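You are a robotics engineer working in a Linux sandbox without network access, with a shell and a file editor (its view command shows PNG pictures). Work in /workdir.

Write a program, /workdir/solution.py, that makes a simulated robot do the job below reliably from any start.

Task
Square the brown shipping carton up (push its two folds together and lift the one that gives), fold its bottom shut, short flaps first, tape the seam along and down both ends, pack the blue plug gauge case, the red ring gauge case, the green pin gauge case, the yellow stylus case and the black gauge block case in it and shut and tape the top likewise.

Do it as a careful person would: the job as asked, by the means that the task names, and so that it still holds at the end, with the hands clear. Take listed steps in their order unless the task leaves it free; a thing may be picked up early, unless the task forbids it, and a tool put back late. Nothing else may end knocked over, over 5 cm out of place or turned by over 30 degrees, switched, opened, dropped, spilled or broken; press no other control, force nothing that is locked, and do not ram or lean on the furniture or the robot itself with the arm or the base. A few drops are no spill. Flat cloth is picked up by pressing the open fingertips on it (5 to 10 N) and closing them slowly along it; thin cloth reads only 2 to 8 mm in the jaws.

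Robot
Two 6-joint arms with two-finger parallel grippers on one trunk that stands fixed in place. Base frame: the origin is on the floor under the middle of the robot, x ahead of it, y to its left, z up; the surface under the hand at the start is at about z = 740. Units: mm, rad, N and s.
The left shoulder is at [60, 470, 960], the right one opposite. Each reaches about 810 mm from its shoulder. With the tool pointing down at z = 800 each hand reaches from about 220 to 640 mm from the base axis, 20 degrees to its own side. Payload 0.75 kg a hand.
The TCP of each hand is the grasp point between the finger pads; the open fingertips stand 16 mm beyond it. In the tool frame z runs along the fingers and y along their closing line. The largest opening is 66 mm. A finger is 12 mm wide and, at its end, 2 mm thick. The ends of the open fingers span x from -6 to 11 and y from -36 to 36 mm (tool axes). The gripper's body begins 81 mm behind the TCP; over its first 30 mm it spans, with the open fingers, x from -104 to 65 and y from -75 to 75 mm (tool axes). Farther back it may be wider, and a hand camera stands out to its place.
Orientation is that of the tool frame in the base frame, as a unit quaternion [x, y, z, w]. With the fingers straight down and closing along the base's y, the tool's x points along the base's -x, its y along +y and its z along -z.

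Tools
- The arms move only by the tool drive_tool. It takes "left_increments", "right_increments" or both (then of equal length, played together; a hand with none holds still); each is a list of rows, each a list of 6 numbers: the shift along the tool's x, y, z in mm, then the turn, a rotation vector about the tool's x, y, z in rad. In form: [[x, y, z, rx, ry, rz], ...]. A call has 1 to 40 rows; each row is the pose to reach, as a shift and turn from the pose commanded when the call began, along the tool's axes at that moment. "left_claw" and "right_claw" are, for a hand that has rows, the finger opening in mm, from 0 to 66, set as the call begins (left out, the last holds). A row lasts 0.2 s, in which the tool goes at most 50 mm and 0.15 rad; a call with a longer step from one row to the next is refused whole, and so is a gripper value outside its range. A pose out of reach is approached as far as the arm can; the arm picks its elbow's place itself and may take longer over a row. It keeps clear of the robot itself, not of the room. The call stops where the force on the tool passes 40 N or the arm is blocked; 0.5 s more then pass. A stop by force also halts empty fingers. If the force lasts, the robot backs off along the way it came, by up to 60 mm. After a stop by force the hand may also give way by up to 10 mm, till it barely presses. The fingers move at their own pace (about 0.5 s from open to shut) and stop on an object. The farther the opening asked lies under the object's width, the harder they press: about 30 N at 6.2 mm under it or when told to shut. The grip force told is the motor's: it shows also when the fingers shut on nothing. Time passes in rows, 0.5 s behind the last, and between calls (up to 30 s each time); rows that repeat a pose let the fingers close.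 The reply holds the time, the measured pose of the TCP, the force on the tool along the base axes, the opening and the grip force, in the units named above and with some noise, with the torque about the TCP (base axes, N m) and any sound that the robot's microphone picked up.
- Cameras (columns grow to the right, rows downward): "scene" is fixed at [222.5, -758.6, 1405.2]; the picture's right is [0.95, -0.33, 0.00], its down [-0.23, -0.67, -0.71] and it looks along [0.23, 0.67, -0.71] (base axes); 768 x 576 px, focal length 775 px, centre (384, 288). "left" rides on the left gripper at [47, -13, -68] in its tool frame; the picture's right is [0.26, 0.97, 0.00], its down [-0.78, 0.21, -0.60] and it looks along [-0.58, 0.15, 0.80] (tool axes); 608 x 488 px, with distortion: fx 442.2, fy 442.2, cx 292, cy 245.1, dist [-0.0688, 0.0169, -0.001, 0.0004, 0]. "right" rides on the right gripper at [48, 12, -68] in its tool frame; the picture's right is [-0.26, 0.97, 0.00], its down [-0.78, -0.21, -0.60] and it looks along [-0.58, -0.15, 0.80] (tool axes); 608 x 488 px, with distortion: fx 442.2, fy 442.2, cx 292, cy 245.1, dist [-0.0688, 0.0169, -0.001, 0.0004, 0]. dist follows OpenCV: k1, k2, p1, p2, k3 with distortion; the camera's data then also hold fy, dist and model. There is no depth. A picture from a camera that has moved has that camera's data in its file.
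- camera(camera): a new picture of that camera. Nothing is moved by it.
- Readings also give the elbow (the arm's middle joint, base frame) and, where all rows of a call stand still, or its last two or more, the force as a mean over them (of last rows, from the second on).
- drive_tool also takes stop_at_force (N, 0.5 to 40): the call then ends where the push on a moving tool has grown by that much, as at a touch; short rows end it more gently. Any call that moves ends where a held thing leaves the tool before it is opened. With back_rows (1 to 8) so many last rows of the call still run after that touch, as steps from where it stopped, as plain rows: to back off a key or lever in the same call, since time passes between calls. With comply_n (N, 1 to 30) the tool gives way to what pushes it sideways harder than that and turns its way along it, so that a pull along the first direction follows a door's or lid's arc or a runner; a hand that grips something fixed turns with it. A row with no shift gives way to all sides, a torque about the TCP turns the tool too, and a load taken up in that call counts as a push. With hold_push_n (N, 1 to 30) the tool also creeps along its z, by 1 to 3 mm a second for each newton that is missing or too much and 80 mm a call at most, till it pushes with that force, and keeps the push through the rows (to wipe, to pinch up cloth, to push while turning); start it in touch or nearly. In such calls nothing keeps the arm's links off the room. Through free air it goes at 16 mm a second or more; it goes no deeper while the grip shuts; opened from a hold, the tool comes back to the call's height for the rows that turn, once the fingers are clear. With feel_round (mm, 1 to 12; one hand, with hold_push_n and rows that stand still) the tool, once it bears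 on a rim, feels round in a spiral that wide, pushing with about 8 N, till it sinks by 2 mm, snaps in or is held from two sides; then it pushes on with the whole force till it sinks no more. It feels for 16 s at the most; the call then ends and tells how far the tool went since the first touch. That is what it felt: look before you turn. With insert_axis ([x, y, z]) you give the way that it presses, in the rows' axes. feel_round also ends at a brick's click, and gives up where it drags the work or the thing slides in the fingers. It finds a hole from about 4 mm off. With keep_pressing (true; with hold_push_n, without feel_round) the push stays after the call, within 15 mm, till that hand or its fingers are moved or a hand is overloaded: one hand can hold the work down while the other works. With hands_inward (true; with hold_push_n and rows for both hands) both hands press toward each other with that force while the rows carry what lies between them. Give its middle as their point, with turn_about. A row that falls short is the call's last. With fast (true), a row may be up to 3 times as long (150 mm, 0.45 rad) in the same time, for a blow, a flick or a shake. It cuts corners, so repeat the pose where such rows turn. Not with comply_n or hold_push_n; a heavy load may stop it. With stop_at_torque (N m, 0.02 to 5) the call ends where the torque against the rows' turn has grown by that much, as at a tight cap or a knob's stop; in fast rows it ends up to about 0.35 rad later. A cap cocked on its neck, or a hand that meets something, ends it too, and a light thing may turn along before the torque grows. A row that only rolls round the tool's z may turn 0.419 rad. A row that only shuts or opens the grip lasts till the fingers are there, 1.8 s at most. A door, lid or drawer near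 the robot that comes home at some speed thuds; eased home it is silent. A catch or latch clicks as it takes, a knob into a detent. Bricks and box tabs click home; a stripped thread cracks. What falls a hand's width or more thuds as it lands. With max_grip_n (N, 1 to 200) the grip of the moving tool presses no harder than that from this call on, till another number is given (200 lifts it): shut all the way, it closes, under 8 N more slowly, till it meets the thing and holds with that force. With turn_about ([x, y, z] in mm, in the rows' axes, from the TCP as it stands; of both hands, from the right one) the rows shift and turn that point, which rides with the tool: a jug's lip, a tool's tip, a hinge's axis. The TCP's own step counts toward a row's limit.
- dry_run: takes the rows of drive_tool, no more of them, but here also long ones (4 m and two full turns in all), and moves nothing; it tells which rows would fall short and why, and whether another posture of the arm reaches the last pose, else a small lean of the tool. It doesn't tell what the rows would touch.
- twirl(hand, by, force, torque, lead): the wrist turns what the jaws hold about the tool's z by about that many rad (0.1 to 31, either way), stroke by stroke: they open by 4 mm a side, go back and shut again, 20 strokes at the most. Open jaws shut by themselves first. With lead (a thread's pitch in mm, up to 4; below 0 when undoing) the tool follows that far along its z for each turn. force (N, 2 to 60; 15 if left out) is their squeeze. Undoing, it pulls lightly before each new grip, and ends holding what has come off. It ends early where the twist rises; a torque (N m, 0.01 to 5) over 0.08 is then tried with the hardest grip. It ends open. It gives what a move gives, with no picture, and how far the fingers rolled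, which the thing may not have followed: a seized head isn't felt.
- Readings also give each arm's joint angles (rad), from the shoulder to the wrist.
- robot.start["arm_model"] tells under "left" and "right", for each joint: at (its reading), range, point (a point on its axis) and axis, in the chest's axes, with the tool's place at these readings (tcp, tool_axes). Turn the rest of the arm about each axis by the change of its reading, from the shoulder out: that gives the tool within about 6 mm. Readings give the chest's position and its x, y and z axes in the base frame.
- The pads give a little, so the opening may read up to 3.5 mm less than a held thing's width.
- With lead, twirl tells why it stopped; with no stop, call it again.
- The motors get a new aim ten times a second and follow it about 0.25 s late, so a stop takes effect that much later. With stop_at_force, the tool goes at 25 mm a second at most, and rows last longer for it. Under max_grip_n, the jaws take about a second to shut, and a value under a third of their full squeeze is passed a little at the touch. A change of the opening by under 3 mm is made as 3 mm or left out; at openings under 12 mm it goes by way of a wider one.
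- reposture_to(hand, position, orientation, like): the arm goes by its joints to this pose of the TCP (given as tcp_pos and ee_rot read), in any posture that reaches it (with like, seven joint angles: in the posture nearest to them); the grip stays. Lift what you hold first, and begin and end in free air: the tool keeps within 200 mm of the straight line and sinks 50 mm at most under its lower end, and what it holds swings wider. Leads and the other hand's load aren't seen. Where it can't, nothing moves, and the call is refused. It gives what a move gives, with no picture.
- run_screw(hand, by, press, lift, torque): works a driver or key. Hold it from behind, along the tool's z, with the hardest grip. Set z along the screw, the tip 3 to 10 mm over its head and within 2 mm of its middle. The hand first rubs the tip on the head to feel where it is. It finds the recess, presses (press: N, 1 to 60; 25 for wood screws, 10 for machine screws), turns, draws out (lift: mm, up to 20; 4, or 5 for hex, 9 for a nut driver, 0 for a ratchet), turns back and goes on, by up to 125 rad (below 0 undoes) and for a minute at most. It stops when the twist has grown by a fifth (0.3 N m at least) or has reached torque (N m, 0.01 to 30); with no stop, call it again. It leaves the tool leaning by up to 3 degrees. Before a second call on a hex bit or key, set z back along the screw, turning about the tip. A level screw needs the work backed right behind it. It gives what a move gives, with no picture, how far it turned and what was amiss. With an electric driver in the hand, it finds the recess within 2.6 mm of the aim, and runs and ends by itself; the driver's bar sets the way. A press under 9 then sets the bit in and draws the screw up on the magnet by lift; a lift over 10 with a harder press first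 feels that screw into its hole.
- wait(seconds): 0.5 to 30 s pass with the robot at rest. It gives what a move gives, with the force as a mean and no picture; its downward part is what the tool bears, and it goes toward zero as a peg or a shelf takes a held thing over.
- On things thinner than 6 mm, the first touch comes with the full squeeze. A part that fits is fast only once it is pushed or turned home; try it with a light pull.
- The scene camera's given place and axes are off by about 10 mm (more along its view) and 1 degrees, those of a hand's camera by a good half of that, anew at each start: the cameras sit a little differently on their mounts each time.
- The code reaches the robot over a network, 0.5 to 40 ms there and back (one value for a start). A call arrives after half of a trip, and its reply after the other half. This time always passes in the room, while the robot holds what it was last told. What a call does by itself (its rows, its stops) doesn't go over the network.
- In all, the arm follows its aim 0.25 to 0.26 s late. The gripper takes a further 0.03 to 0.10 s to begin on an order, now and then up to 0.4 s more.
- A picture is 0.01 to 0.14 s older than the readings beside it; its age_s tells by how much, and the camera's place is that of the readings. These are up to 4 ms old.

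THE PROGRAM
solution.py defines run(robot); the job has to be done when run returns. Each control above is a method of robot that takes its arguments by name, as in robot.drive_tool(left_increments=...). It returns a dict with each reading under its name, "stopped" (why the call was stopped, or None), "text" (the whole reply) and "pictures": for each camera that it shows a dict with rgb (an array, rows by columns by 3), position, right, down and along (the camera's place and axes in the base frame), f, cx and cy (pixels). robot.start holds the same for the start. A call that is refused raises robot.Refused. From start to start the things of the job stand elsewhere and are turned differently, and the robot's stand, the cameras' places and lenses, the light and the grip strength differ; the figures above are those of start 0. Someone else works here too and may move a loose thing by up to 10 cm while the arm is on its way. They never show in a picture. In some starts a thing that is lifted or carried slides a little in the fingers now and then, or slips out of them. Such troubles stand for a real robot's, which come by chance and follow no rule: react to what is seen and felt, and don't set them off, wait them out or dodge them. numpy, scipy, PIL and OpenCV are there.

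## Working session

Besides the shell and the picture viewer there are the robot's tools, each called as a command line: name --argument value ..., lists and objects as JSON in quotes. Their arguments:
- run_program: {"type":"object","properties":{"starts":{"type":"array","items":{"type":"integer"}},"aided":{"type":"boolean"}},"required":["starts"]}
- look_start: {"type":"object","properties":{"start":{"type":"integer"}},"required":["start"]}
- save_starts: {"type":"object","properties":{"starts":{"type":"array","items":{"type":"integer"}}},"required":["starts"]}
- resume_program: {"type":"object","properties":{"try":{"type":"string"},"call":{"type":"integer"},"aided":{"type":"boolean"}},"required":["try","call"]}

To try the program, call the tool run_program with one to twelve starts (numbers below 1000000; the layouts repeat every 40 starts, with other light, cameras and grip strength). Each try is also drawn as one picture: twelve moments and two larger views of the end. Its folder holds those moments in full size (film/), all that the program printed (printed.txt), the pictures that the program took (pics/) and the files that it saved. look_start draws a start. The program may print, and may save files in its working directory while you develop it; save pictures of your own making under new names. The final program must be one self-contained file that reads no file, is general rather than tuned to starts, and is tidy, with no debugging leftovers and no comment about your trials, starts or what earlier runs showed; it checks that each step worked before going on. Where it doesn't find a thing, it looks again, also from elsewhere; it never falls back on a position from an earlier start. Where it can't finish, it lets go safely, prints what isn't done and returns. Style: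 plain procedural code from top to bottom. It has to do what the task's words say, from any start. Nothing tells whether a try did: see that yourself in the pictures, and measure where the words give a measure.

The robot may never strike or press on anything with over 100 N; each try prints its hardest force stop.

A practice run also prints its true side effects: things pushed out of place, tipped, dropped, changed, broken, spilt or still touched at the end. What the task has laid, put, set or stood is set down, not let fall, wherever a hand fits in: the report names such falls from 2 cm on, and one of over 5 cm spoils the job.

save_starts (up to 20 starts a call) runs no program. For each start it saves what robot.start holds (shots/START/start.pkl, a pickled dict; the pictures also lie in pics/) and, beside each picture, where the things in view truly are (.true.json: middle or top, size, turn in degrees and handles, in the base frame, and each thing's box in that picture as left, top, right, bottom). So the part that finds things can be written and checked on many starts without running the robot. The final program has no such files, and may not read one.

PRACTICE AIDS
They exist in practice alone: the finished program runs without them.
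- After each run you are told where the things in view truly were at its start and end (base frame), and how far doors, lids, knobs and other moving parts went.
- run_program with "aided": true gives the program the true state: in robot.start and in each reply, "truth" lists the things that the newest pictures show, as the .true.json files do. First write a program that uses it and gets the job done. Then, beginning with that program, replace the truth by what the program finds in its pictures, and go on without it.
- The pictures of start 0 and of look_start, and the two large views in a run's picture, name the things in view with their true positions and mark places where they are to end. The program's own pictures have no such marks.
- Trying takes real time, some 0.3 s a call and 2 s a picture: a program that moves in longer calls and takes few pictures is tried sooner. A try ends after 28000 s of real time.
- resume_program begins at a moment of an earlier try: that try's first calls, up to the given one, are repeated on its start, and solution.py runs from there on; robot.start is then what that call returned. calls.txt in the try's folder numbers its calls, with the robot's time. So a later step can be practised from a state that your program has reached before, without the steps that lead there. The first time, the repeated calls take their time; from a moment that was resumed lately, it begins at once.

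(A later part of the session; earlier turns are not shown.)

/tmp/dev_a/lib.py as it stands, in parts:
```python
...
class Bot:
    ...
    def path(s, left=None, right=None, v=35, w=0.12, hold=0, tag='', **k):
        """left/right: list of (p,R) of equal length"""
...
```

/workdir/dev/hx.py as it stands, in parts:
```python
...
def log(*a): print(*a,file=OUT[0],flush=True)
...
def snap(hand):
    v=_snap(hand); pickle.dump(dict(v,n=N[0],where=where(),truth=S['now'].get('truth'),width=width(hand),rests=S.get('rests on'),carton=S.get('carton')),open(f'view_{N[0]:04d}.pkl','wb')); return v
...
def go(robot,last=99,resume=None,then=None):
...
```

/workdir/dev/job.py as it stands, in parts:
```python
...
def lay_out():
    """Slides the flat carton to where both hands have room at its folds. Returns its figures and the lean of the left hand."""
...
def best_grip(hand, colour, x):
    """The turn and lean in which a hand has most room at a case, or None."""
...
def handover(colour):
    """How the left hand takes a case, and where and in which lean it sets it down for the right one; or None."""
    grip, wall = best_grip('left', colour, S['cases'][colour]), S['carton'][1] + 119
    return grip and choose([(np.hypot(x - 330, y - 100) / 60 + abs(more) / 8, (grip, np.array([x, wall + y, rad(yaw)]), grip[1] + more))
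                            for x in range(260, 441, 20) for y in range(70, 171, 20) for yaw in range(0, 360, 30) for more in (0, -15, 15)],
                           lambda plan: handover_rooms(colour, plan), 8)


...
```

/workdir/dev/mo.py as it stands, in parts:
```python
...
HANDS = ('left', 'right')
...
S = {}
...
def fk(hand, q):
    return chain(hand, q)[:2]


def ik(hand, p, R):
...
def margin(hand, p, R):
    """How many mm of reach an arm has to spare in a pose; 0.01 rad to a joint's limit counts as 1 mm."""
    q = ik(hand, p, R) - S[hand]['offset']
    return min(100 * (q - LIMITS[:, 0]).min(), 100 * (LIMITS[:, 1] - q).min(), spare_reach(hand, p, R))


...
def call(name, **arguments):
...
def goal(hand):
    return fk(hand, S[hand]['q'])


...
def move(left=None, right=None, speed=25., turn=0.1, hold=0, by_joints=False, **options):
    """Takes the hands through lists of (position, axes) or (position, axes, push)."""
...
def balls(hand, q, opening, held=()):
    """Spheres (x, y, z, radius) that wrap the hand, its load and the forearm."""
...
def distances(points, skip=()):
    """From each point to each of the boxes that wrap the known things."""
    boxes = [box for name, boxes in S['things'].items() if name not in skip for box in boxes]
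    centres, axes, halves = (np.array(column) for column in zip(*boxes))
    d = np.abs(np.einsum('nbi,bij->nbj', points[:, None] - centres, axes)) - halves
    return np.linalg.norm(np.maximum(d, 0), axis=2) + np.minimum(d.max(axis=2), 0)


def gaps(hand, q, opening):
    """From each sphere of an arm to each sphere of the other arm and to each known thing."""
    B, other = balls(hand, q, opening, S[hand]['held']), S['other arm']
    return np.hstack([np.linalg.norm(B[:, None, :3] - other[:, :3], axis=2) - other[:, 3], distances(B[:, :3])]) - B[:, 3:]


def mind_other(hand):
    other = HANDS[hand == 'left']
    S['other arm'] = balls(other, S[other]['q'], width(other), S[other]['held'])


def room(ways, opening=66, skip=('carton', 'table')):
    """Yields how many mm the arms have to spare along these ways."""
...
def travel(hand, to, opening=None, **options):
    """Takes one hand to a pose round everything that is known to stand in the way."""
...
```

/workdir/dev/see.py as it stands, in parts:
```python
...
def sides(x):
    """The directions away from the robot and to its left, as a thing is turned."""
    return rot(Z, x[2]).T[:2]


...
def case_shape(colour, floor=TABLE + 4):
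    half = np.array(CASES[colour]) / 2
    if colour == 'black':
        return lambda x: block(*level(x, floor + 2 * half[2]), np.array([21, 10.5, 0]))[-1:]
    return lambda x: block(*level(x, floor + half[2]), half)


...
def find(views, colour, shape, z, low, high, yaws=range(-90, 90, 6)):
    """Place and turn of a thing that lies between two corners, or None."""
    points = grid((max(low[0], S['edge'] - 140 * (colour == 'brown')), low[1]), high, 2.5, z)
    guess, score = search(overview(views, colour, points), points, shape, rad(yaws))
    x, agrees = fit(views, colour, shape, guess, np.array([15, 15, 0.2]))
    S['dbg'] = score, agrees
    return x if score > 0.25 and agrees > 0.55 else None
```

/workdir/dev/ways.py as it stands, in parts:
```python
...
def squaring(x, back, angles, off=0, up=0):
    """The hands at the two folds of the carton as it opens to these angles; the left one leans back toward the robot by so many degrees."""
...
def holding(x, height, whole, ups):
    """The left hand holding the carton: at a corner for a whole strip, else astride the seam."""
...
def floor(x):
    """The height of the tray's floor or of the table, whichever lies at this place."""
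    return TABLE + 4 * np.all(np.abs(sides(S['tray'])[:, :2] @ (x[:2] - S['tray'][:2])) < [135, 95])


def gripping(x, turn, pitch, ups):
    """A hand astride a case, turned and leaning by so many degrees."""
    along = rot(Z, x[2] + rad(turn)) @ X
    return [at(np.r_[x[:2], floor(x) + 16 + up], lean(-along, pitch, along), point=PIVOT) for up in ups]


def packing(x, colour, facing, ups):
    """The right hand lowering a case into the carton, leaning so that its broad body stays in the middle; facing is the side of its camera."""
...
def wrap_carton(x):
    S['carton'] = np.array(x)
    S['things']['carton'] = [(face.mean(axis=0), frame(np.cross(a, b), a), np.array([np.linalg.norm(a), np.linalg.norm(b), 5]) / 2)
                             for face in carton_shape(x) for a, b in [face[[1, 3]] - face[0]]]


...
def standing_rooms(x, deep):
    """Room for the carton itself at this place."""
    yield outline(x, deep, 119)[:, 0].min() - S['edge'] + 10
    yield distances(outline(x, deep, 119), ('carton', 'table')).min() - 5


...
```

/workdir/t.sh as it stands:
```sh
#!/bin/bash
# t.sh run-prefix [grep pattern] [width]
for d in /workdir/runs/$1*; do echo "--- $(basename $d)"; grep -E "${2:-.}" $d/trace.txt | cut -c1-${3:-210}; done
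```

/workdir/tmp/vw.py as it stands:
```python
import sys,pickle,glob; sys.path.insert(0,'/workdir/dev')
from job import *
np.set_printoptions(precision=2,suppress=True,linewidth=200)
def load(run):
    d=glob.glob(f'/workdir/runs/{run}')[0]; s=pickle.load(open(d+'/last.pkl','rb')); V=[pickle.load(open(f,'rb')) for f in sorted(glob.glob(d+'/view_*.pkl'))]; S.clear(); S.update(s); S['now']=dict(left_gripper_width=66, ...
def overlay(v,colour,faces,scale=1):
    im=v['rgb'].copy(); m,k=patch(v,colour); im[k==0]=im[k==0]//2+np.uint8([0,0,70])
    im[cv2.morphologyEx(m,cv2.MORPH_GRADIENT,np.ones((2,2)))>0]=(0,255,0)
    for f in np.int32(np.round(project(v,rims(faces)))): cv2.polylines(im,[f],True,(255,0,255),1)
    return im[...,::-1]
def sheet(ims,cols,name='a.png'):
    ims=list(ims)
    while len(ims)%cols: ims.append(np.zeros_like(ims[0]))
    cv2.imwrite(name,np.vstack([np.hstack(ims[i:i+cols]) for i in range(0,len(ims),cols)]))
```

```bash
cd /workdir/tmp; cat > g1.py <<'E'
from vw import *
ims=[]
for run,ns in (('068_start333',(421,423,466,468)),('068_start118',(138,140,183,185))):
    V={v['n']:v for v in load(run)}
    for n in ns:
        v=V[n]; t=[t for t in v['truth'] if 'tape gun' in t['name']][0]
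        im=overlay(v,'scarlet',[]if 0 else [np.array([t['centre'],t['handles'][0],t['handles'][0],t['centre']],float)])
        print(n,v['eye'],v['axes'][:,2],t['centre'],t['handles'])
        ims.append(cv2.resize(im,None,fx=.75,fy=.75))
sheet(ims,4)
E
python3 g1.py
```

```text
421 [ 346.24  -74.36 1180.66] [-0.   -0.93 -0.36] [362.0, -414.0, 1061.0] [[374.0, -437.0, 1153.0]]
423 [ 346.66  -73.83 1182.38] [-0.   -0.93 -0.36] [346.0, -441.0, 1061.0] [[372.0, -446.0, 1152.0]]
466 [ 346.27  -74.65 1178.57] [ 0.17 -0.89 -0.41] [358.0, -411.0, 1062.0] [[370.0, -434.0, 1153.0]]
468 [ 346.4   -74.94 1178.78] [ 0.17 -0.89 -0.41] [341.0, -437.0, 1062.0] [[367.0, -442.0, 1153.0]]
138 [ 314.52  -50.5  1184.09] [ 0.   -0.93 -0.37] [337.0, -394.0, 1061.0] [[352.0, -414.0, 1153.0]]
140 [ 314.8   -50.7  1184.18] [ 0.   -0.93 -0.37] [324.0, -425.0, 1056.0] [[349.0, -425.0, 1148.0]]
183 [ 303.98  -37.89 1181.55] [ 0.17 -0.9  -0.41] [327.0, -383.0, 1060.0] [[343.0, -403.0, 1152.0]]
185 [ 304.09  -38.19 1181.85] [ 0.17 -0.9  -0.41] [315.0, -414.0, 1060.0] [[340.0, -414.0, 1152.0]]
```

View /workdir/tmp/a.png

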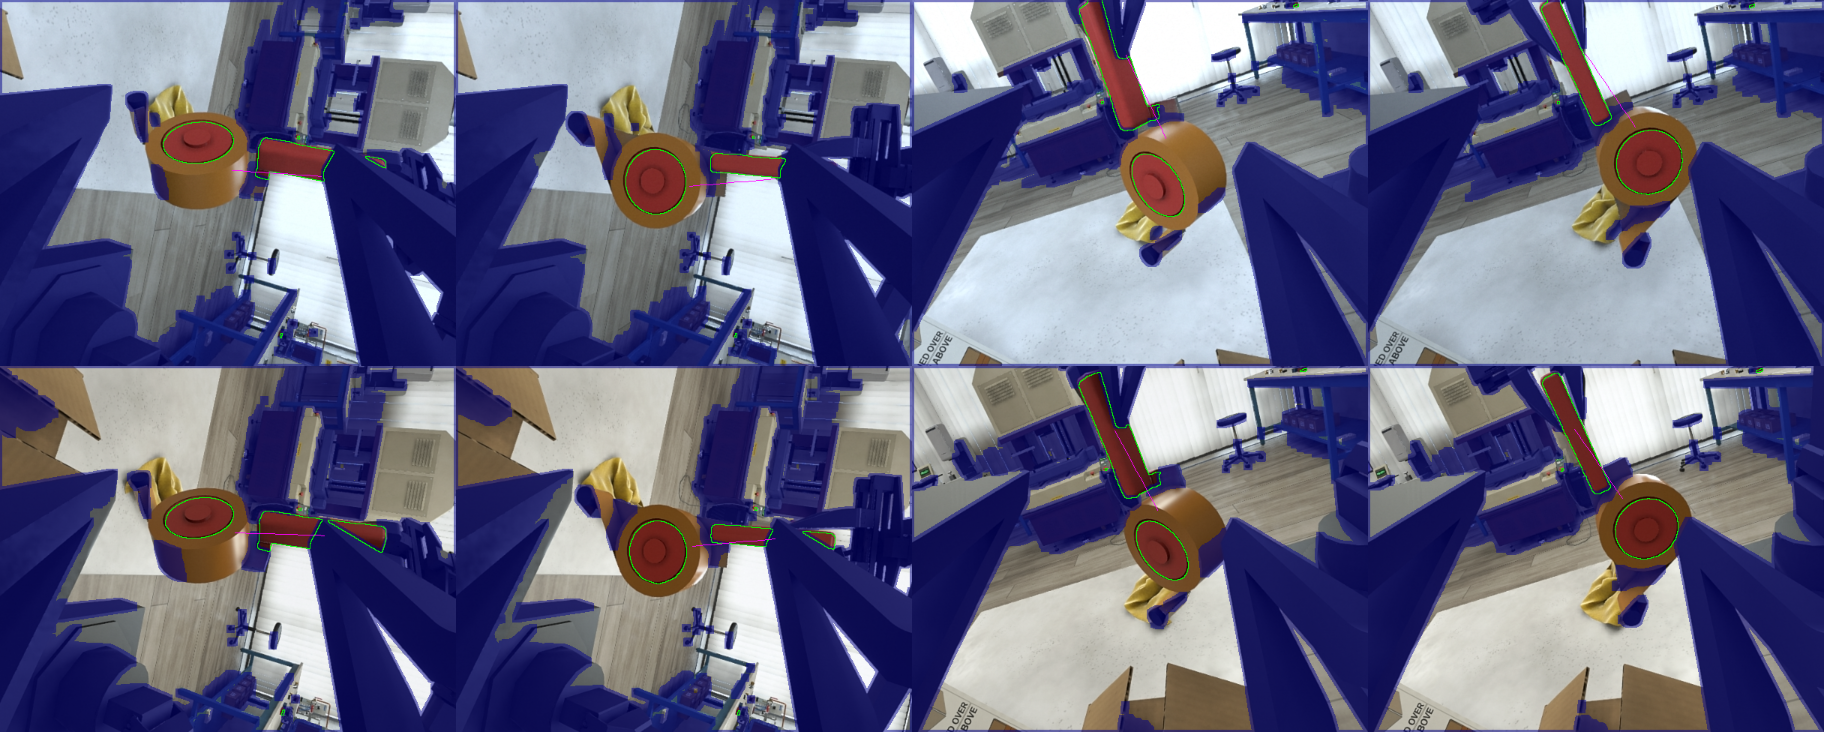

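```bash
cd /workdir; ./t.sh 068_start " tint " 140 | sed 's/tint \[[^]]*\]//'; ./t.sh 068_start247 "fold_long|fold_short|!!" 220 | head -14 | sed 's/<fold//'; ./t.sh 068_start483 "fold_short|locate flaps|!!" 220 | head -16 | sed 's/<fold//'
```

```text
--- 068_start118
   . 234  [0 -1 -2 -1 -2 0 0 0 -1 -2 -3 -5 -5 -4 -2 20 20 20]
   . 236  [21 21 23 6 9 13 15 16 18 19 19 20 20 19 26 20 20 20]
--- 068_start202
   . 188  [7 5 3 4 4 5 7 7 7 5 3 1 -1 -1 2 19 18 17]
   . 190  [15 16 17 2 -2 -4 -3 -1 2 5 9 12 14 15 17 17 15 14]
   . 480  [8 8 7 7 8 8 9 9 9 7 6 4 1 -1 1 19 18 18]
   . 482  [19 19 20 4 7 10 13 14 15 17 17 18 19 18 21 19 18 17]
--- 068_start247
   . 217  [8 6 7 10 6 7 7 8 8 8 7 4 2 0 2 19 19 19]
   . 219  [18 18 14 2 5 9 11 13 15 16 16 17 18 17 29 21 17 16]
--- 068_start307
--- 068_start333
   . 210  [5 6 5 6 5 6 7 7 9 10 9 7 5 5 4 20 19 18]
   . 212  [22 22 13 8 10 12 14 15 16 17 17 17 18 17 27 22 18 17]
   . 521  [5 7 5 6 6 8 9 11 13 15 16 18 18 18 17 21 20 20]
   . 523  [20 20 22 9 12 14 16 17 18 19 19 20 20 20 24 20 19 19]
--- 068_start385
   . 187  [3 1 0 0 1 2 4 4 4 2 1 0 -1 0 2 21 20 20]
   . 189  [19 19 19 19 19 19 19 20 20 20 20 20 8 -5 -1 -2 -7 10]
--- 068_start400
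   . 188  [8 9 5 4 8 9 8 7 6 4 2 0 -1 0 3 21 21 21]
   . 190  [18 18 20 7 10 13 14 16 17 17 18 17 18 18 22 19 17 18]
--- 068_start483
   . 215  [5 6 6 6 6 7 9 11 12 12 11 7 4 3 5 20 20 20]
   . 217  [21 21 22 3 7 9 12 13 14 15 16 16 16 17 27 18 17 16]
--- 068_start247
#105 approach_short l[419 -6 949] e[1 1 -4] F[-6 7 -2] w66 r[427 -350 950] e[0 2 -2] F[0 0 -4] w66   | LW=90 M[404 -185 872] y-1 t0,90 
#106 fold_short l[423 -53 875] e[4 0 5] F[8 -12 5] w66 r[426 -307 870] e[0 -1 1] F[1 2 5] w66   | LBF=148 LW=92 RBF=154 M[405 -184 871] y-2 t-0,90 
#107 fold_short l[420 -51 864] e[1 2 -5] F[-2 1 4] w66   | LBF=156 LW=91 RBF=155 M[405 -184 871] y-2 t0,90 
#108 fold_short l[418 -51 860] e[-2 2 -9] F[2 -5 -3] w66   | LBF=158 LW=91 RBF=156 M[404 -184 871] y-2 t-0,90 
#109 fold_short l[419 -54 871] e[0 -1 1] F[-1 -1 -3] w66   | LBF=149 LW=91 RBF=157 M[404 -182 871] y-2 t-0,90 
#110 fold_short l[420 -56 881] e[1 -3 12] F[3 -6 0] w66 r[425 -310 867] e[-1 -4 -3] F[0 2 4] w66   | LBF=139 LW=91 RBF=160 M[404 -183 871] y-2 t0,90 
#111 fold_short l[418 -73 941] e[-2 -2 8] F[8 -11 3] w66 r[425 -287 932] e[-1 1 0] F[0 0 -3] w66   | LBF=85 LW=90 RBF=98 M[404 -184 871] y-2 t0,90 
#112 fold_short l[417 -59 1020] e[-3 -1 3] F[-4 4 -4] w66 r[427 -299 1014] e[1 1 -2] F[-1 1 -4] w66   | LBF=85 LW=90 RBF=98 M[404 -184 871] y-2 t0,90 
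#119 approach_long l[288 -128 980] e[-1 -1 -1] F[-3 9 -1] w0 r[505 -121 978] e[-2 3 -3] F[8 4 1] w0   | LBF=85 LW=90 RBF=98 M[404 -184 871] y-2 t-0,90 
#120 fold_long l[365 -137 923] e[-11 -7 0] F[-5 -2 10] w0 r[421 -131 927] e[2 0 4] F[4 1 12] w0   | BBF=90 FBF=90 LBF=90 LW=88 RBF=98 M[397 -191 869] y-1 t0,89 
  !!  Trouble('a long flap does not go down') ['fold:328', 'fold_long:315', 'check:29']
#139 approach_long l[282 -121 980] e[0 -2 -2] F[-2 8 -1] w0 r[498 -114 980] e[2 0 -2] F[10 6 -1] w0   | BBF=49 FBF=53 LBF=90 LW=88 RBF=98 M[394 -171 869] y-2 t-0,89 
#140 fold_long l[365 -124 923] e[-2 -3 0] F[-2 -3 14] w0 r[411 -121 926] e[0 1 3] F[2 0 12] w0   | BBF=90 FBF=90 LBF=92 LW=88 RBF=98 M[389 -174 869] y-1 t0,89 
--- 068_start483
   . 98 locate flaps [385 -157] [-1 86 17 -1 2 -7] q0.77 | LW=87 M[383 -156 872] y-0 t-0,90
   . 102 locate flaps [383 -156] [0 86 25 0 1 -2] q0.71 | LW=87 M[383 -156 872] y-0 t-0,90
   . 102 locate flaps [383 -156] [0 86 25 0 1 -2] q0.71 | LW=87 M[383 -156 872] y-0 t-0,90
   . 102 locate flaps [383 -156] [0 86 25 0 1 -2] q0.71 | LW=87 M[383 -156 872] y-0 t-0,90
   . 102 locate flaps [383 -156] [0 86 29 0 1 -2] q0.72 | LW=87 M[383 -156 872] y-0 t-0,90
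#105 approach_short l[409 16 952] e[0 -1 -1] F[-5 7 -2] w66 r[406 -329 950] e[1 0 -2] F[0 0 -4] w66   | LW=87 M[383 -156 872] y-0 t-0,90 
#106 fold_short l[410 -29 872] e[2 1 3] F[7 -12 3] w66 r[405 -283 870] e[-1 0 1] F[1 3 7] w66   | LBF=152 LW=88 RBF=153 M[384 -153 871] y-2 t-0,90 
#107 fold_short l[410 -30 871] e[2 0 2] F[-2 3 3] w66   | LBF=151 LW=88 RBF=154 M[385 -153 871] y-2 t-0,90 
#108 fold_short l[410 -32 869] e[2 -2 -1] F[-1 0 4] w66 r[405 -286 866] e[-1 -3 -3] F[-1 1 3] w66   | LBF=152 LW=88 RBF=159 M[385 -153 871] y-2 t-0,90 
#109 fold_short l[407 -50 928] e[-1 -2 -4] F[6 -9 0] w66 r[406 -266 929] e[-1 -1 -3] F[1 1 -4] w66   | LBF=100 LW=88 RBF=100 M[383 -153 871] y-1 t-0,90 
#110 fold_short l[407 -35 1013] e[-1 0 -4] F[-2 -1 -3] w66 r[406 -277 1014] e[0 0 -2] F[0 0 -3] w66   | LBF=100 LW=88 RBF=100 M[383 -153 871] y-1 t-0,90 
   . 114 locate flaps [387 -149] [-2 90 12 17 1 5] q0.72 | LBF=100 LW=88 RBF=100 M[383 -153 871] y-1 t-0,90
  !!  Trouble('the short flaps do not stay down') ['fold:327', 'fold_short:305', 'check:29']
   . 126 locate flaps [385 -153] [-2 85 0 25 2 19] q0.83 | LBF=100 LW=88 RBF=100 M[383 -153 871] y-1 t-0,90
   . 130 locate flaps [385 -153] [-2 85 1 25 2 36] q0.81 | LBF=100 LW=88 RBF=100 M[383 -153 871] y-1 t-0,90
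```

```bash
cd /workdir; ./t.sh 068_start483 "strip|>>|place|aside|drag|locate bottom" 200 | awk '/^#(2[5-9][0-9]|4[1-8][0-9]) |^ +(\.|>>) (2[5-9][0-9]|4[1-8][0-9]) /' | sed 's/|.*M\[/| M[/' | cut -c1-150 | grep -v listen | uniq | head -24; cat runs/068_start483/calls.txt | sed -n 476,480p | cut -c1-400; ./t.sh 068_start400 "place|aside|edge| gun " 100 | head
```

```text
   . 257 locate bottom [356 -163] [3 89 -14 0 -14 4] q0.85 | M[353 -160 793] y1 t-0,-90
   . 257 aside [0 -60]
#259 approach<drag r[362 -279 869] e[-1 0 -1] F[0 1 4] w45   | M[353 -160 793] y1 t-0,-90 
#260 drag<make_room r[362 -280 868] e[-1 0 -2] F[0 0 8] w2   | M[353 -161 792] y1 t0,-90 
#261 drag<make_room r[362 -340 868] e[0 -1 -2] F[6 3 -2] w2   | M[352 -222 793] y2 t0,-90 
#262 drag<make_room r[362 -341 869] e[0 -1 -2] F[5 2 -1] w30   | M[352 -222 793] y2 t0,-90 
#263 drag<make_room r[364 -341 948] e[2 -1 -2] F[0 1 -3] w30   | M[352 -222 793] y2 t0,-90 
   . 267 locate bottom [353 -221] [2 91 -14 2 -13 0] q0.81 | M[352 -222 793] y2 t0,-90
   . 414 locate bottom [352 -224] [2 90 -12 2 -14 1] q0.84 | M[352 -222 793] y2 t0,-90
   . 414 place [385 -165 0] 22.76
   . 426 locate bottom [354 -222] [2 90 -14 90 -14 90] q0.77 | M[353 -222 792] y2 t0,-90
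   . 437 locate bottom [354 -225] [3 90 56 90 55 90] q0.89 | M[352 -223 792] y2 t0,-90
   . 455 locate bottom [353 -226] [1 91 55 90 72 90] q0.81 | M[352 -223 792] y2 t0,-90
#457 approach<strip l[350 -147 848] e[-1 0 5] F[-1 6 19] w65   | M[352 -223 792] y2 t-0,-90 roller[372 -476 918] sw21 rock0 rel[254 11 73]
#458 strip<tape_up r[354 -355 911] e[2 -109 17] F[1 -1 -6] w22   | M[352 -223 792] y2 t-0,-90 roller[360 -356 910] sw21 rock1 rel[134 3 65]
#459 strip<tape_up r[352 -248 894] e[0 -2 0] F[0 0 -1] w22   | M[352 -223 792] y2 t-0,-90 roller[356 -249 893] sw21 rock1 rel[27 3 48]
#464 strip<tape_up r[357 -495 908] e[-1 1 -2] F[2 -1 -7] w23   | M[353 -223 792] y2 t-0,-90 roller[363 -521 910] sw21 rock6 rel[298 0 65]
#465 strip<tape_up l[350 -147 889] e[-1 0 -3] F[0 0 -3] w66   | M[353 -223 792] y2 t0,-90 roller[365 -521 910] sw21 rock6 rel[298 2 66]
   . 475 locate bottom [353 -222] [2 89 90 90 90 90] q0.85 | M[353 -223 792] y2 t0,-90
#477 approach<strip l[292 -152 850] e[1 1 5] F[0 2 20] w0   | M[352 -223 792] y2 t0,-90 roller[383 -477 917] sw22 rock5 rel[255 21 72]
  >> 477 left hand out of reach, approached as far as the arm can row 6 (row 6: the arm would meet the robot's body; short by 9.0 mm and 0.017 rad)
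476 1247.8 s drive_tool
477 1249.8 s drive_tool
478 1250.6 s reposture_to
479 1251.3 s reposture_to
480 1252.2 s drive_tool
--- 068_start400
   . 47 edge 213.0 flat [384 -239 0] [91 85]
   . 47 gun [439 -501 0] [72 91]
=== step 1 gun_aside call 47 t=92 real 196
   . 49 gun [407 -517 12] [90 96] [415 -511 769] y13
#54 draw_gun<gun_aside r[355 -591 762] e[0 1 -2] F[-5 4 0] w22   | M[392 -232 746] y2 t-0,0 
   . 58 gun [405 -561 14] [77 93] [416 -556 769] y14
   . 88 place [385 -180 0] 16.39
   . 102 place [385 -180 0] 16.39
   . 127 gun [407 -562 14] [86 91] [416 -556 769] y14
```

```bash
cd /workdir/tmp; cat > g2.py <<'E'
from vw import *
load('068_start400')
x=S['carton'].copy(); print(x,S['tray'],S['cases'],S['edge'])
print(best_grip('left','blue',S['cases']['blue']))
for dy in range(0,-181,-30):
    to=x+np.r_[0,dy,np.zeros(6)]
    a=min(standing_rooms(to,84)); b=[min(room(packing(to,c,1-2*(c=='green'),[0,200]),40)) for c in CASES]
    wrap_carton(to); h=handover('blue')
    print(dy,round(a),np.round(b),best_grip('right','blue',S['cases']['blue']),best_grip('left','blue',S['cases']['blue']),h)
E
python3 g2.py
```

```text
[ 366.22 -160.19    0.04    1.57   -0.2     0.03   -0.25   -0.01] [357.    73.16  -0.1 ] {'blue': array([424.27, 120.09,  -0.02]), 'red': array([441.66,  32.87,  -0.03]), 'green': array([278.81,  37.21,  -0.02]), 'yellow': array([296.07, 123.33,  -0.01]), 'black': array([358.73,  34.99,  -1.6 ])} 213.0
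None
0 1 [26. 52. 47. 26. 39.] None None None
-30 31 [27. 57. 50. 28. 42.] None None None
-60 61 [29. 61. 53. 31. 45.] None None None
-90 74 [31. 65. 55. 34. 47.] None None None
-120 74 [26. 68. 56. 32. 49.] None None None
-150 62 [21. 68. 58. 27. 50.] None None None
-180 32 [17. 67. 59. 23. 51.] None None None
```

```bash
cd /workdir/tmp; cat > g3.py <<'E'
from vw import *
load('068_start400')
x=S['cases']['blue']
names=[n for n,b in S['things'].items() for _ in b]
for turn in (0,180):
  for pitch in (-40,-30,-20,-10,0,10,20,30,40):
    out=[]
    for p,R,_ in gripping(x,turn,pitch,[0,50]):
        B=balls('left',ik('left',p,R),66); d=distances(B[:,:3],())-B[:,3:]
        d[:,[i for i,n in enumerate(names) if n in('table','blue')]]=99
        i,j=np.unravel_index(d.argmin(),d.shape); out.append((round(margin('left',p,R)),round(d.min()),i,names[j]))
    print(turn,pitch,out)
E
python3 g3.py
```

```text
0 -40 [(-25, -3, np.int64(0), 'tray'), (-17, 40, np.int64(3), 'red')]
0 -30 [(2, -3, np.int64(0), 'tray'), (10, 38, np.int64(3), 'red')]
0 -20 [(19, -2, np.int64(0), 'tray'), (27, 39, np.int64(3), 'red')]
0 -10 [(31, -2, np.int64(0), 'tray'), (40, 39, np.int64(3), 'red')]
0 0 [(41, -2, np.int64(0), 'tray'), (50, 39, np.int64(3), 'red')]
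0 10 [(48, -1, np.int64(0), 'tray'), (57, 39, np.int64(3), 'red')]
0 20 [(45, -1, np.int64(0), 'tray'), (56, 40, np.int64(3), 'red')]
0 30 [(37, -1, np.int64(0), 'tray'), (46, 40, np.int64(3), 'red')]
0 40 [(40, -1, np.int64(13), 'yellow'), (44, 40, np.int64(3), 'red')]
180 -40 [(40, -4, np.int64(9), 'yellow'), (44, 38, np.int64(0), 'red')]
180 -30 [(37, -3, np.int64(3), 'tray'), (46, 38, np.int64(0), 'red')]
180 -20 [(45, -2, np.int64(3), 'tray'), (56, 38, np.int64(0), 'red')]
180 -10 [(48, -2, np.int64(3), 'tray'), (57, 39, np.int64(0), 'red')]
180 0 [(41, -2, np.int64(3), 'tray'), (50, 39, np.int64(0), 'red')]
180 10 [(31, -1, np.int64(3), 'tray'), (40, 39, np.int64(0), 'red')]
180 20 [(19, -1, np.int64(3), 'tray'), (27, 40, np.int64(0), 'red')]
180 30 [(2, -1, np.int64(3), 'tray'), (10, 36, np.int64(13), 'leaflet')]
180 40 [(-25, -12, np.int64(13), 'leaflet'), (-17, 17, np.int64(13), 'leaflet')]
```

```bash
cd /workdir/tmp; cat > g4.py <<'E'
from vw import *
V=load('068_start247')
print(S['cases']['red'],[ (v['n'],v['where'][:11]) for v in V if v['n']>310])
ims=[]
for v in V:
    if v['n']>310 and v['where'].startswith('look') and v['n']<352 and len(ims)<40:
        pass
W=[v for v in V if v['n'] in (325,327,341,343,345,347,349,351)]
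known=S['cases']['red']
for k in (2,4,6,8):
    views=W[:2] if k==2 else W[2:k]
    x=find(views,'red',case_shape('red',floor(known)),TABLE+30,known-130,known+130); print(k,x,S['dbg'])
sheet([cv2.resize(overlay(v,'red',case_shape('red',floor(known))(known)),None,fx=.6,fy=.6) for v in W],4)
E
python3 g4.py; cat ../runs/068_start247/calls.txt | sed -n 318,332p | tr '\n' ';'
```

```text
[455.1  -83.97   0.2 ] [(311, 'take_case<p'), (322, 'look<locate'), (323, 'look<locate'), (326, 'look<locate'), (327, 'look<locate'), (338, 'look<locate'), (339, 'look<locate'), (342, 'look<locate'), (343, 'look<locate'), (346, 'look<locate'), (347, 'look<locate'), (350, 'look<locate'), (351, 'look<locate'), (362, 'look<locate'), (363, 'look<locate'), (366, 'look<locate'), (367, 'look<locate'), (370, 'look<locate'), (371, 'look<locate'), (374, 'look<locate'), (375, 'look<locate'), (386, 'look<locate'), (387, 'look<locate')]
2 None (np.float32(0.31453672), np.float64(0.427536231884058))
4 None (np.float32(0.0), 0.0)
6 None (np.float32(0.0), 0.0)
8 None (np.float32(0.0), 0.0)
318 806.0 s drive_tool;319 807.8 s drive_tool;320 811.9 s drive_tool;321 813.5 s drive_tool;322 813.5 s camera;323 813.5 s camera;324 817.0 s drive_tool;325 820.0 s drive_tool;326 820.0 s camera;327 820.0 s camera;328 822.3 s reposture_to;329 823.4 s drive_tool;330 827.5 s drive_tool;331 828.2 s reposture_to;332 829.3 s drive_tool;
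```

View /workdir/tmp/a.png

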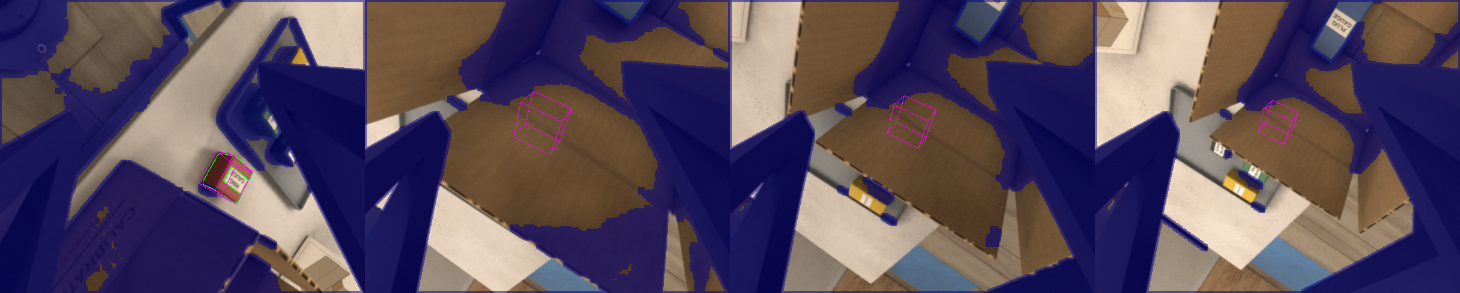

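```bash
cd /workdir/tmp; cat > g5.py <<'E'
from vw import *
import mo,time
load('068_start483'); s=pickle.load(open('/workdir/runs/068_start483/at_360_12.pkl','rb')); S.update(s)
for h in HANDS: S[h]['undo']=None
S['now']=dict(left_gripper_width=66,right_gripper_width=66)
colour='yellow'; grip=best_grip('right',colour,S['cases'][colour]); print(grip,S['cases'][colour],S['carton'][:3])
to=gripping(S['cases'][colour],*grip,[50])[0]
first,last=S['right']['q'],ik('right',*to[:2]); print(first,last,goal('left')[0])
mind_other('right')
names=['arm']*len(S['other arm'])+[n for n,b in S['things'].items() for _ in b]
for q in (first,last):
    g=gaps('right',q,66); i,j=np.unravel_index(g.argmin(),g.shape); print(g.min(),i,names[j])
for t in np.linspace(0,1,11):
    g=gaps('right',first+t*(last-first),66); i,j=np.unravel_index(g.argmin(),g.shape); print(round(t,1),round(g.min()),i,names[j],fk('right',first+t*(last-first))[0].round())
E
python3 g5.py
```

```text
(0, 20) [348.79 110.79   1.48] [ 354.16 -224.17    0.03]
[ 0.65  0.22  1.61  0.07  1.65 -0.98] [1.06 1.03 0.74 0.17 1.06 2.67] [315.89  91.92 947.72]
62.31001556255943 3 carton
-35.278991567420064 14 arm
0.0 62 3 carton [ 327. -249.  978.]
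0.1 62 3 carton [ 343. -214.  966.]
0.2 48 3 carton [ 357. -178.  952.]
0.3 5 3 carton [ 367. -142.  937.]
0.4 19 0 carton [ 375. -104.  922.]
0.5 -13 1 carton [379. -67. 906.]
0.6 10 2 carton [379. -30. 890.]
0.7 7 10 arm [376.   6. 873.]
0.8 -29 11 arm [370.  41. 856.]
0.9 -7 11 arm [361.  75. 838.]
1.0 -35 14 arm [348. 107. 821.]
```

```bash
cd /workdir; cat > solution.py <<'E'
import sys; sys.path.insert(0,'/workdir/dev')
from hx import *
import hx
def then():
    x, back = lay_out()
    first, u = max(np.degrees(x[3]), 2), sides(x)[1]
    above, down = (squaring(x, back, [first], 10, up) for up in (45, 0))
    for hand, opening in zip(HANDS, (0, 66)):
        travel(hand, above[hand][0], opening)
    for h in HANDS: down[h]=[(p+(3 if h=='left' else 0)*Z,R,f) for p,R,f in down[h]]
    move(**down, speed=10, hold=1)
    for a in (2,4,6,8,10,12,15,18,22,26,30,35):
        w=squaring(x, back, [a]); w['left']=[(p+2*Z,R,f) for p,R,f in w['left']]
        move(**w, speed=4, hold=1)
        log(a,[ (t['name'][22:],t['centre']) for t in S['now']['truth'] if t['name'].endswith('wall')])
        if a in (2,8,15): hx.snap('right'); call('camera',camera='scene')
def run(robot): go(robot,1,('068_start307',59),then)
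E
```

```text
(no output)
```

resume_program --try "068_start307" --call 59 --aided true

```text
start 307: the program ran to its end; ended at 164 s after 35 calls; force stops 0; side effects: none; picture: runs/069_start307/film.png
truly, at the start (base frame, mm): brown shipping carton middle [314.0, -8.0, 742.0], turned -113.0 degrees; blue plug gauge case middle [392.0, 306.0, 758.0], turned -90.0 degrees; brown shipping carton inside top [273.0, 9.0, 823.0], turned -113.0 degrees; red ring gauge case middle [412.0, 220.0, 759.0], turned -90.0 degrees; green pin gauge case middle [250.0, 220.0, 760.0], turned -90.0 degrees; yellow stylus case middle [265.0, 306.0, 757.0], turned -90.0 degrees; black gauge block case middle [330.0, 220.0, 758.0], turned -90.0 degrees; grey outgoing tray middle [330.0, 260.0, 748.0], turned -90.0 degrees; brown shipping carton left wall middle [327.0, 24.0, 748.0], turned to 2.0 degrees (shut 90.0, open 0.0); brown shipping carton left bottom flap middle [247.0, 58.0, 748.0], turned to 0.0 degrees (shut 90.0, open 0.0); brown shipping carton front bottom flap middle [229.0, 27.0, 742.0], turned to 0.0 degrees (shut 90.0, open 0.0); brown shipping carton left top flap middle [408.0, -10.0, 748.0], turned to 0.0 degrees (shut 90.0, open 0.0); brown shipping carton front top flap middle [398.0, -44.0, 742.0], turned to 0.0 degrees (shut 90.0, open 0.0); brown shipping carton back wall middle [251.0, -156.0, 751.0], turned to 178.0 degrees (shut 90.0, open 0.0); brown shipping carton back bottom flap middle [167.0, -120.0, 751.0], turned to 0.0 degrees (shut 90.0, open 0.0); brown shipping carton back top flap middle [335.0, -191.0, 751.0], turned to 0.0 degrees (shut 90.0, open 0.0)
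truly, at the end (base frame, mm): brown shipping carton middle [294.0, -44.0, 742.0], turned -87.0 degrees; brown shipping carton inside top [250.0, -47.0, 823.0], turned -87.0 degrees; green pin gauge case middle [250.0, 220.0, 760.0], turned -90.0 degrees; yellow stylus case middle [265.0, 306.0, 757.0], turned -90.0 degrees; black gauge block case middle [330.0, 220.0, 758.0], turned -90.0 degrees; brown shipping carton left wall middle [292.0, -9.0, 748.0], turned to 2.0 degrees (shut 90.0, open 0.0); brown shipping carton right wall middle [304.0, -239.0, 745.0], turned to 2.0 degrees (shut 90.0, open 0.0); brown shipping carton back wall middle [302.0, -204.0, 751.0], turned to 178.0 degrees (shut 90.0, open 0.0); brown shipping carton left top flap middle [380.0, -5.0, 748.0], turned to 0.0 degrees (shut 90.0, open 0.0); brown shipping carton left bottom flap middle [205.0, -14.0, 748.0], turned to 0.2 degrees (shut 90.0, open 0.0); brown shipping carton right top flap middle [391.0, -235.0, 745.0], turned to 0.0 degrees (shut 90.0, open 0.0); brown shipping carton back bottom flap middle [211.0, -209.0, 751.0], turned to -0.1 degrees (shut 90.0, open 0.0); brown shipping carton back top flap middle [393.0, -200.0, 751.0], turned to 0.1 degrees (shut 90.0, open 0.0); brown shipping carton front top flap middle [385.0, -40.0, 742.0], turned to 0.1 degrees (shut 90.0, open 0.0); brown shipping carton front bottom flap middle [203.0, -49.0, 742.0], turned to 0.2 degrees (shut 90.0, open 0.0); red tape gun middle [389.0, -377.0, 769.0], turned -8.0 degrees
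truly, parts that move: brown shipping carton left wall turns from 90 (shut) to 0 (open) degrees: 2 at the start, 2 to 9.7 on the way, 2 at the end; brown shipping carton left bottom flap turns from 90 (shut) to 0 (open) degrees: 0 at the start, 0 to 0.6 on the way, 0.2 at the end; brown shipping carton front bottom flap turns from 90 (shut) to 0 (open) degrees: 0 at the start, 0 to 0.2 on the way, 0.2 at the end; brown shipping carton left top flap turns from 90 (shut) to 0 (open) degrees: 0 at the start, 0 to 0 on the way, 0 at the end; brown shipping carton front top flap turns from 90 (shut) to 0 (open) degrees: 0 at the start, 0 to 0.1 on the way, 0.1 at the end; brown shipping carton back wall turns from 90 (shut) to 0 (open) degrees: 178 at the start, 170.3 to 178 on the way, 178 at the end; brown shipping carton back bottom flap turns from 90 (shut) to 0 (open) degrees: 0 at the start, -0.1 to 0.8 on the way, -0.1 at the end; brown shipping carton back top flap turns from 90 (shut) to 0 (open) degrees: 0 at the start, 0 to 0.1 on the way, 0.1 at the end
```

```bash
cd /workdir; ./t.sh 069 "^#(7[6-9]|8|9)" 170; ls runs/069_start307/pics | tail -8
```

```text
--- 069_start307
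#76  l[292 102 742] e[-2 3 -2] F[-4 7 11] w0 r[307 -329 742] e[-2 -1 2] F[-3 -2 18] w66   | M[297 -108 747] y2 t-0,0 
#77  l[292 84 745] e[-3 -4 2] F[-5 17 8] w0 r[311 -314 743] e[3 5 3] F[-4 -16 8] w66   | M[297 -111 746] y2 t0,-0 
#80  l[292 84 745] e[-2 -5 2] F[-4 20 9] w0 r[311 -314 747] e[2 4 1] F[0 -14 -6] w66   | LW=3 M[297 -111 749] y2 t-0,0 
#81  l[292 84 745] e[-2 -5 2] F[-6 22 11] w0 r[311 -313 753] e[2 4 2] F[1 -19 -4] w66   | LW=6 M[297 -111 752] y2 t0,0 
#82  l[292 84 745] e[-2 -5 2] F[-6 23 10] w0 r[312 -312 759] e[4 4 2] F[3 -19 -5] w66   | LW=8 M[298 -111 754] y2 t0,-0 
#85  l[292 84 745] e[-2 -5 2] F[-6 24 8] w0 r[312 -312 764] e[3 4 1] F[2 -19 -5] w66   | LW=10 M[298 -111 757] y2 t0,0 
#86  l[293 84 745] e[-1 -5 2] F[-5 23 8] w0 r[312 -312 769] e[4 3 0] F[2 -20 -8] w66   | LW=9 M[298 -111 759] y2 t-1,-0 
#87  l[293 84 745] e[-1 -5 2] F[-5 24 7] w0 r[311 -312 775] e[3 1 -1] F[2 -22 -10] w66   | LW=7 RBF=-7 M[298 -111 762] y2 t-3,0 
#90  l[289 73 748] e[-5 -15 5] F[-2 3 2] w0 r[311 -291 791] e[3 19 6] F[0 -1 -4] w66   | M[298 -122 747] y3 t1,0 
#91  l[289 73 749] e[-5 -16 6] F[-2 3 2] w0 r[311 -286 802] e[2 20 6] F[0 0 -5] w66   | M[298 -123 747] y3 t1,0 
#92  l[290 71 749] e[-4 -17 6] F[-1 1 2] w0 r[310 -284 810] e[2 18 4] F[0 0 -5] w66   | M[298 -124 747] y3 t1,0 
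#93  l[291 72 749] e[-3 -16 6] F[0 -1 1] w0 r[309 -282 821] e[1 15 4] F[0 0 -4] w66   | M[298 -124 746] y3 t-0,-0 
#94  l[292 75 748] e[-2 -13 5] F[0 -1 1] w0 r[308 -278 833] e[1 12 4] F[1 0 -4] w66   | M[298 -124 746] y3 t-0,-0 
105_right.json
105_right.png
106_scene.json
106_scene.png
110_right.json
110_right.png
111_scene.json
111_scene.png
```

```bash
cd /workdir/tmp; nproc; cat > g6.py <<'E'
from vw import *
load('068_start483')
x=S['carton']; print(x)
names=[n for n,b in S['things'].items() for _ in b]
for p,R,_ in holding(x,HEIGHTS['bottom'],True,[0,12,30])['left']:
    B=balls('left',ik('left',p,R),0); d=distances(B[:,:3],())-B[:,3:]
    d[:,[i for i,n in enumerate(names) if n in('table','carton')]]=99
    i,j=np.unravel_index(d.argmin(),d.shape); print((round(margin('left',p,R)),round(d.min()),i,names[j]),B[i], B[-5:].round())
E
python3 g6.py
```

```text
2
[ 355.85 -233.75    0.03    1.59    1.57    1.57    1.57    1.57]
(35, 10, np.int64(11), 'stand') [225.02 -66.88 856.19  28.  ] [[ 161.  -41.  961.   48.]
 [ 148.   22.  999.   45.]
 [ 136.   85. 1038.   45.]
 [ 123.  148. 1076.   45.]
 [ 111.  211. 1115.   45.]]
(35, 18, np.int64(11), 'stand') [225.02 -66.88 868.19  28.  ] [[ 161.  -41.  973.   48.]
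 [ 148.   23. 1010.   45.]
 [ 136.   87. 1047.   45.]
 [ 123.  151. 1084.   45.]
 [ 110.  215. 1121.   45.]]
(36, 32, np.int64(9), 'stand') [226.82 -87.27 869.16  16.  ] [[ 161.  -41.  991.   48.]
 [ 148.   24. 1025.   45.]
 [ 135.   89. 1060.   45.]
 [ 122.  155. 1094.   45.]
 [ 109.  220. 1129.   45.]]
```

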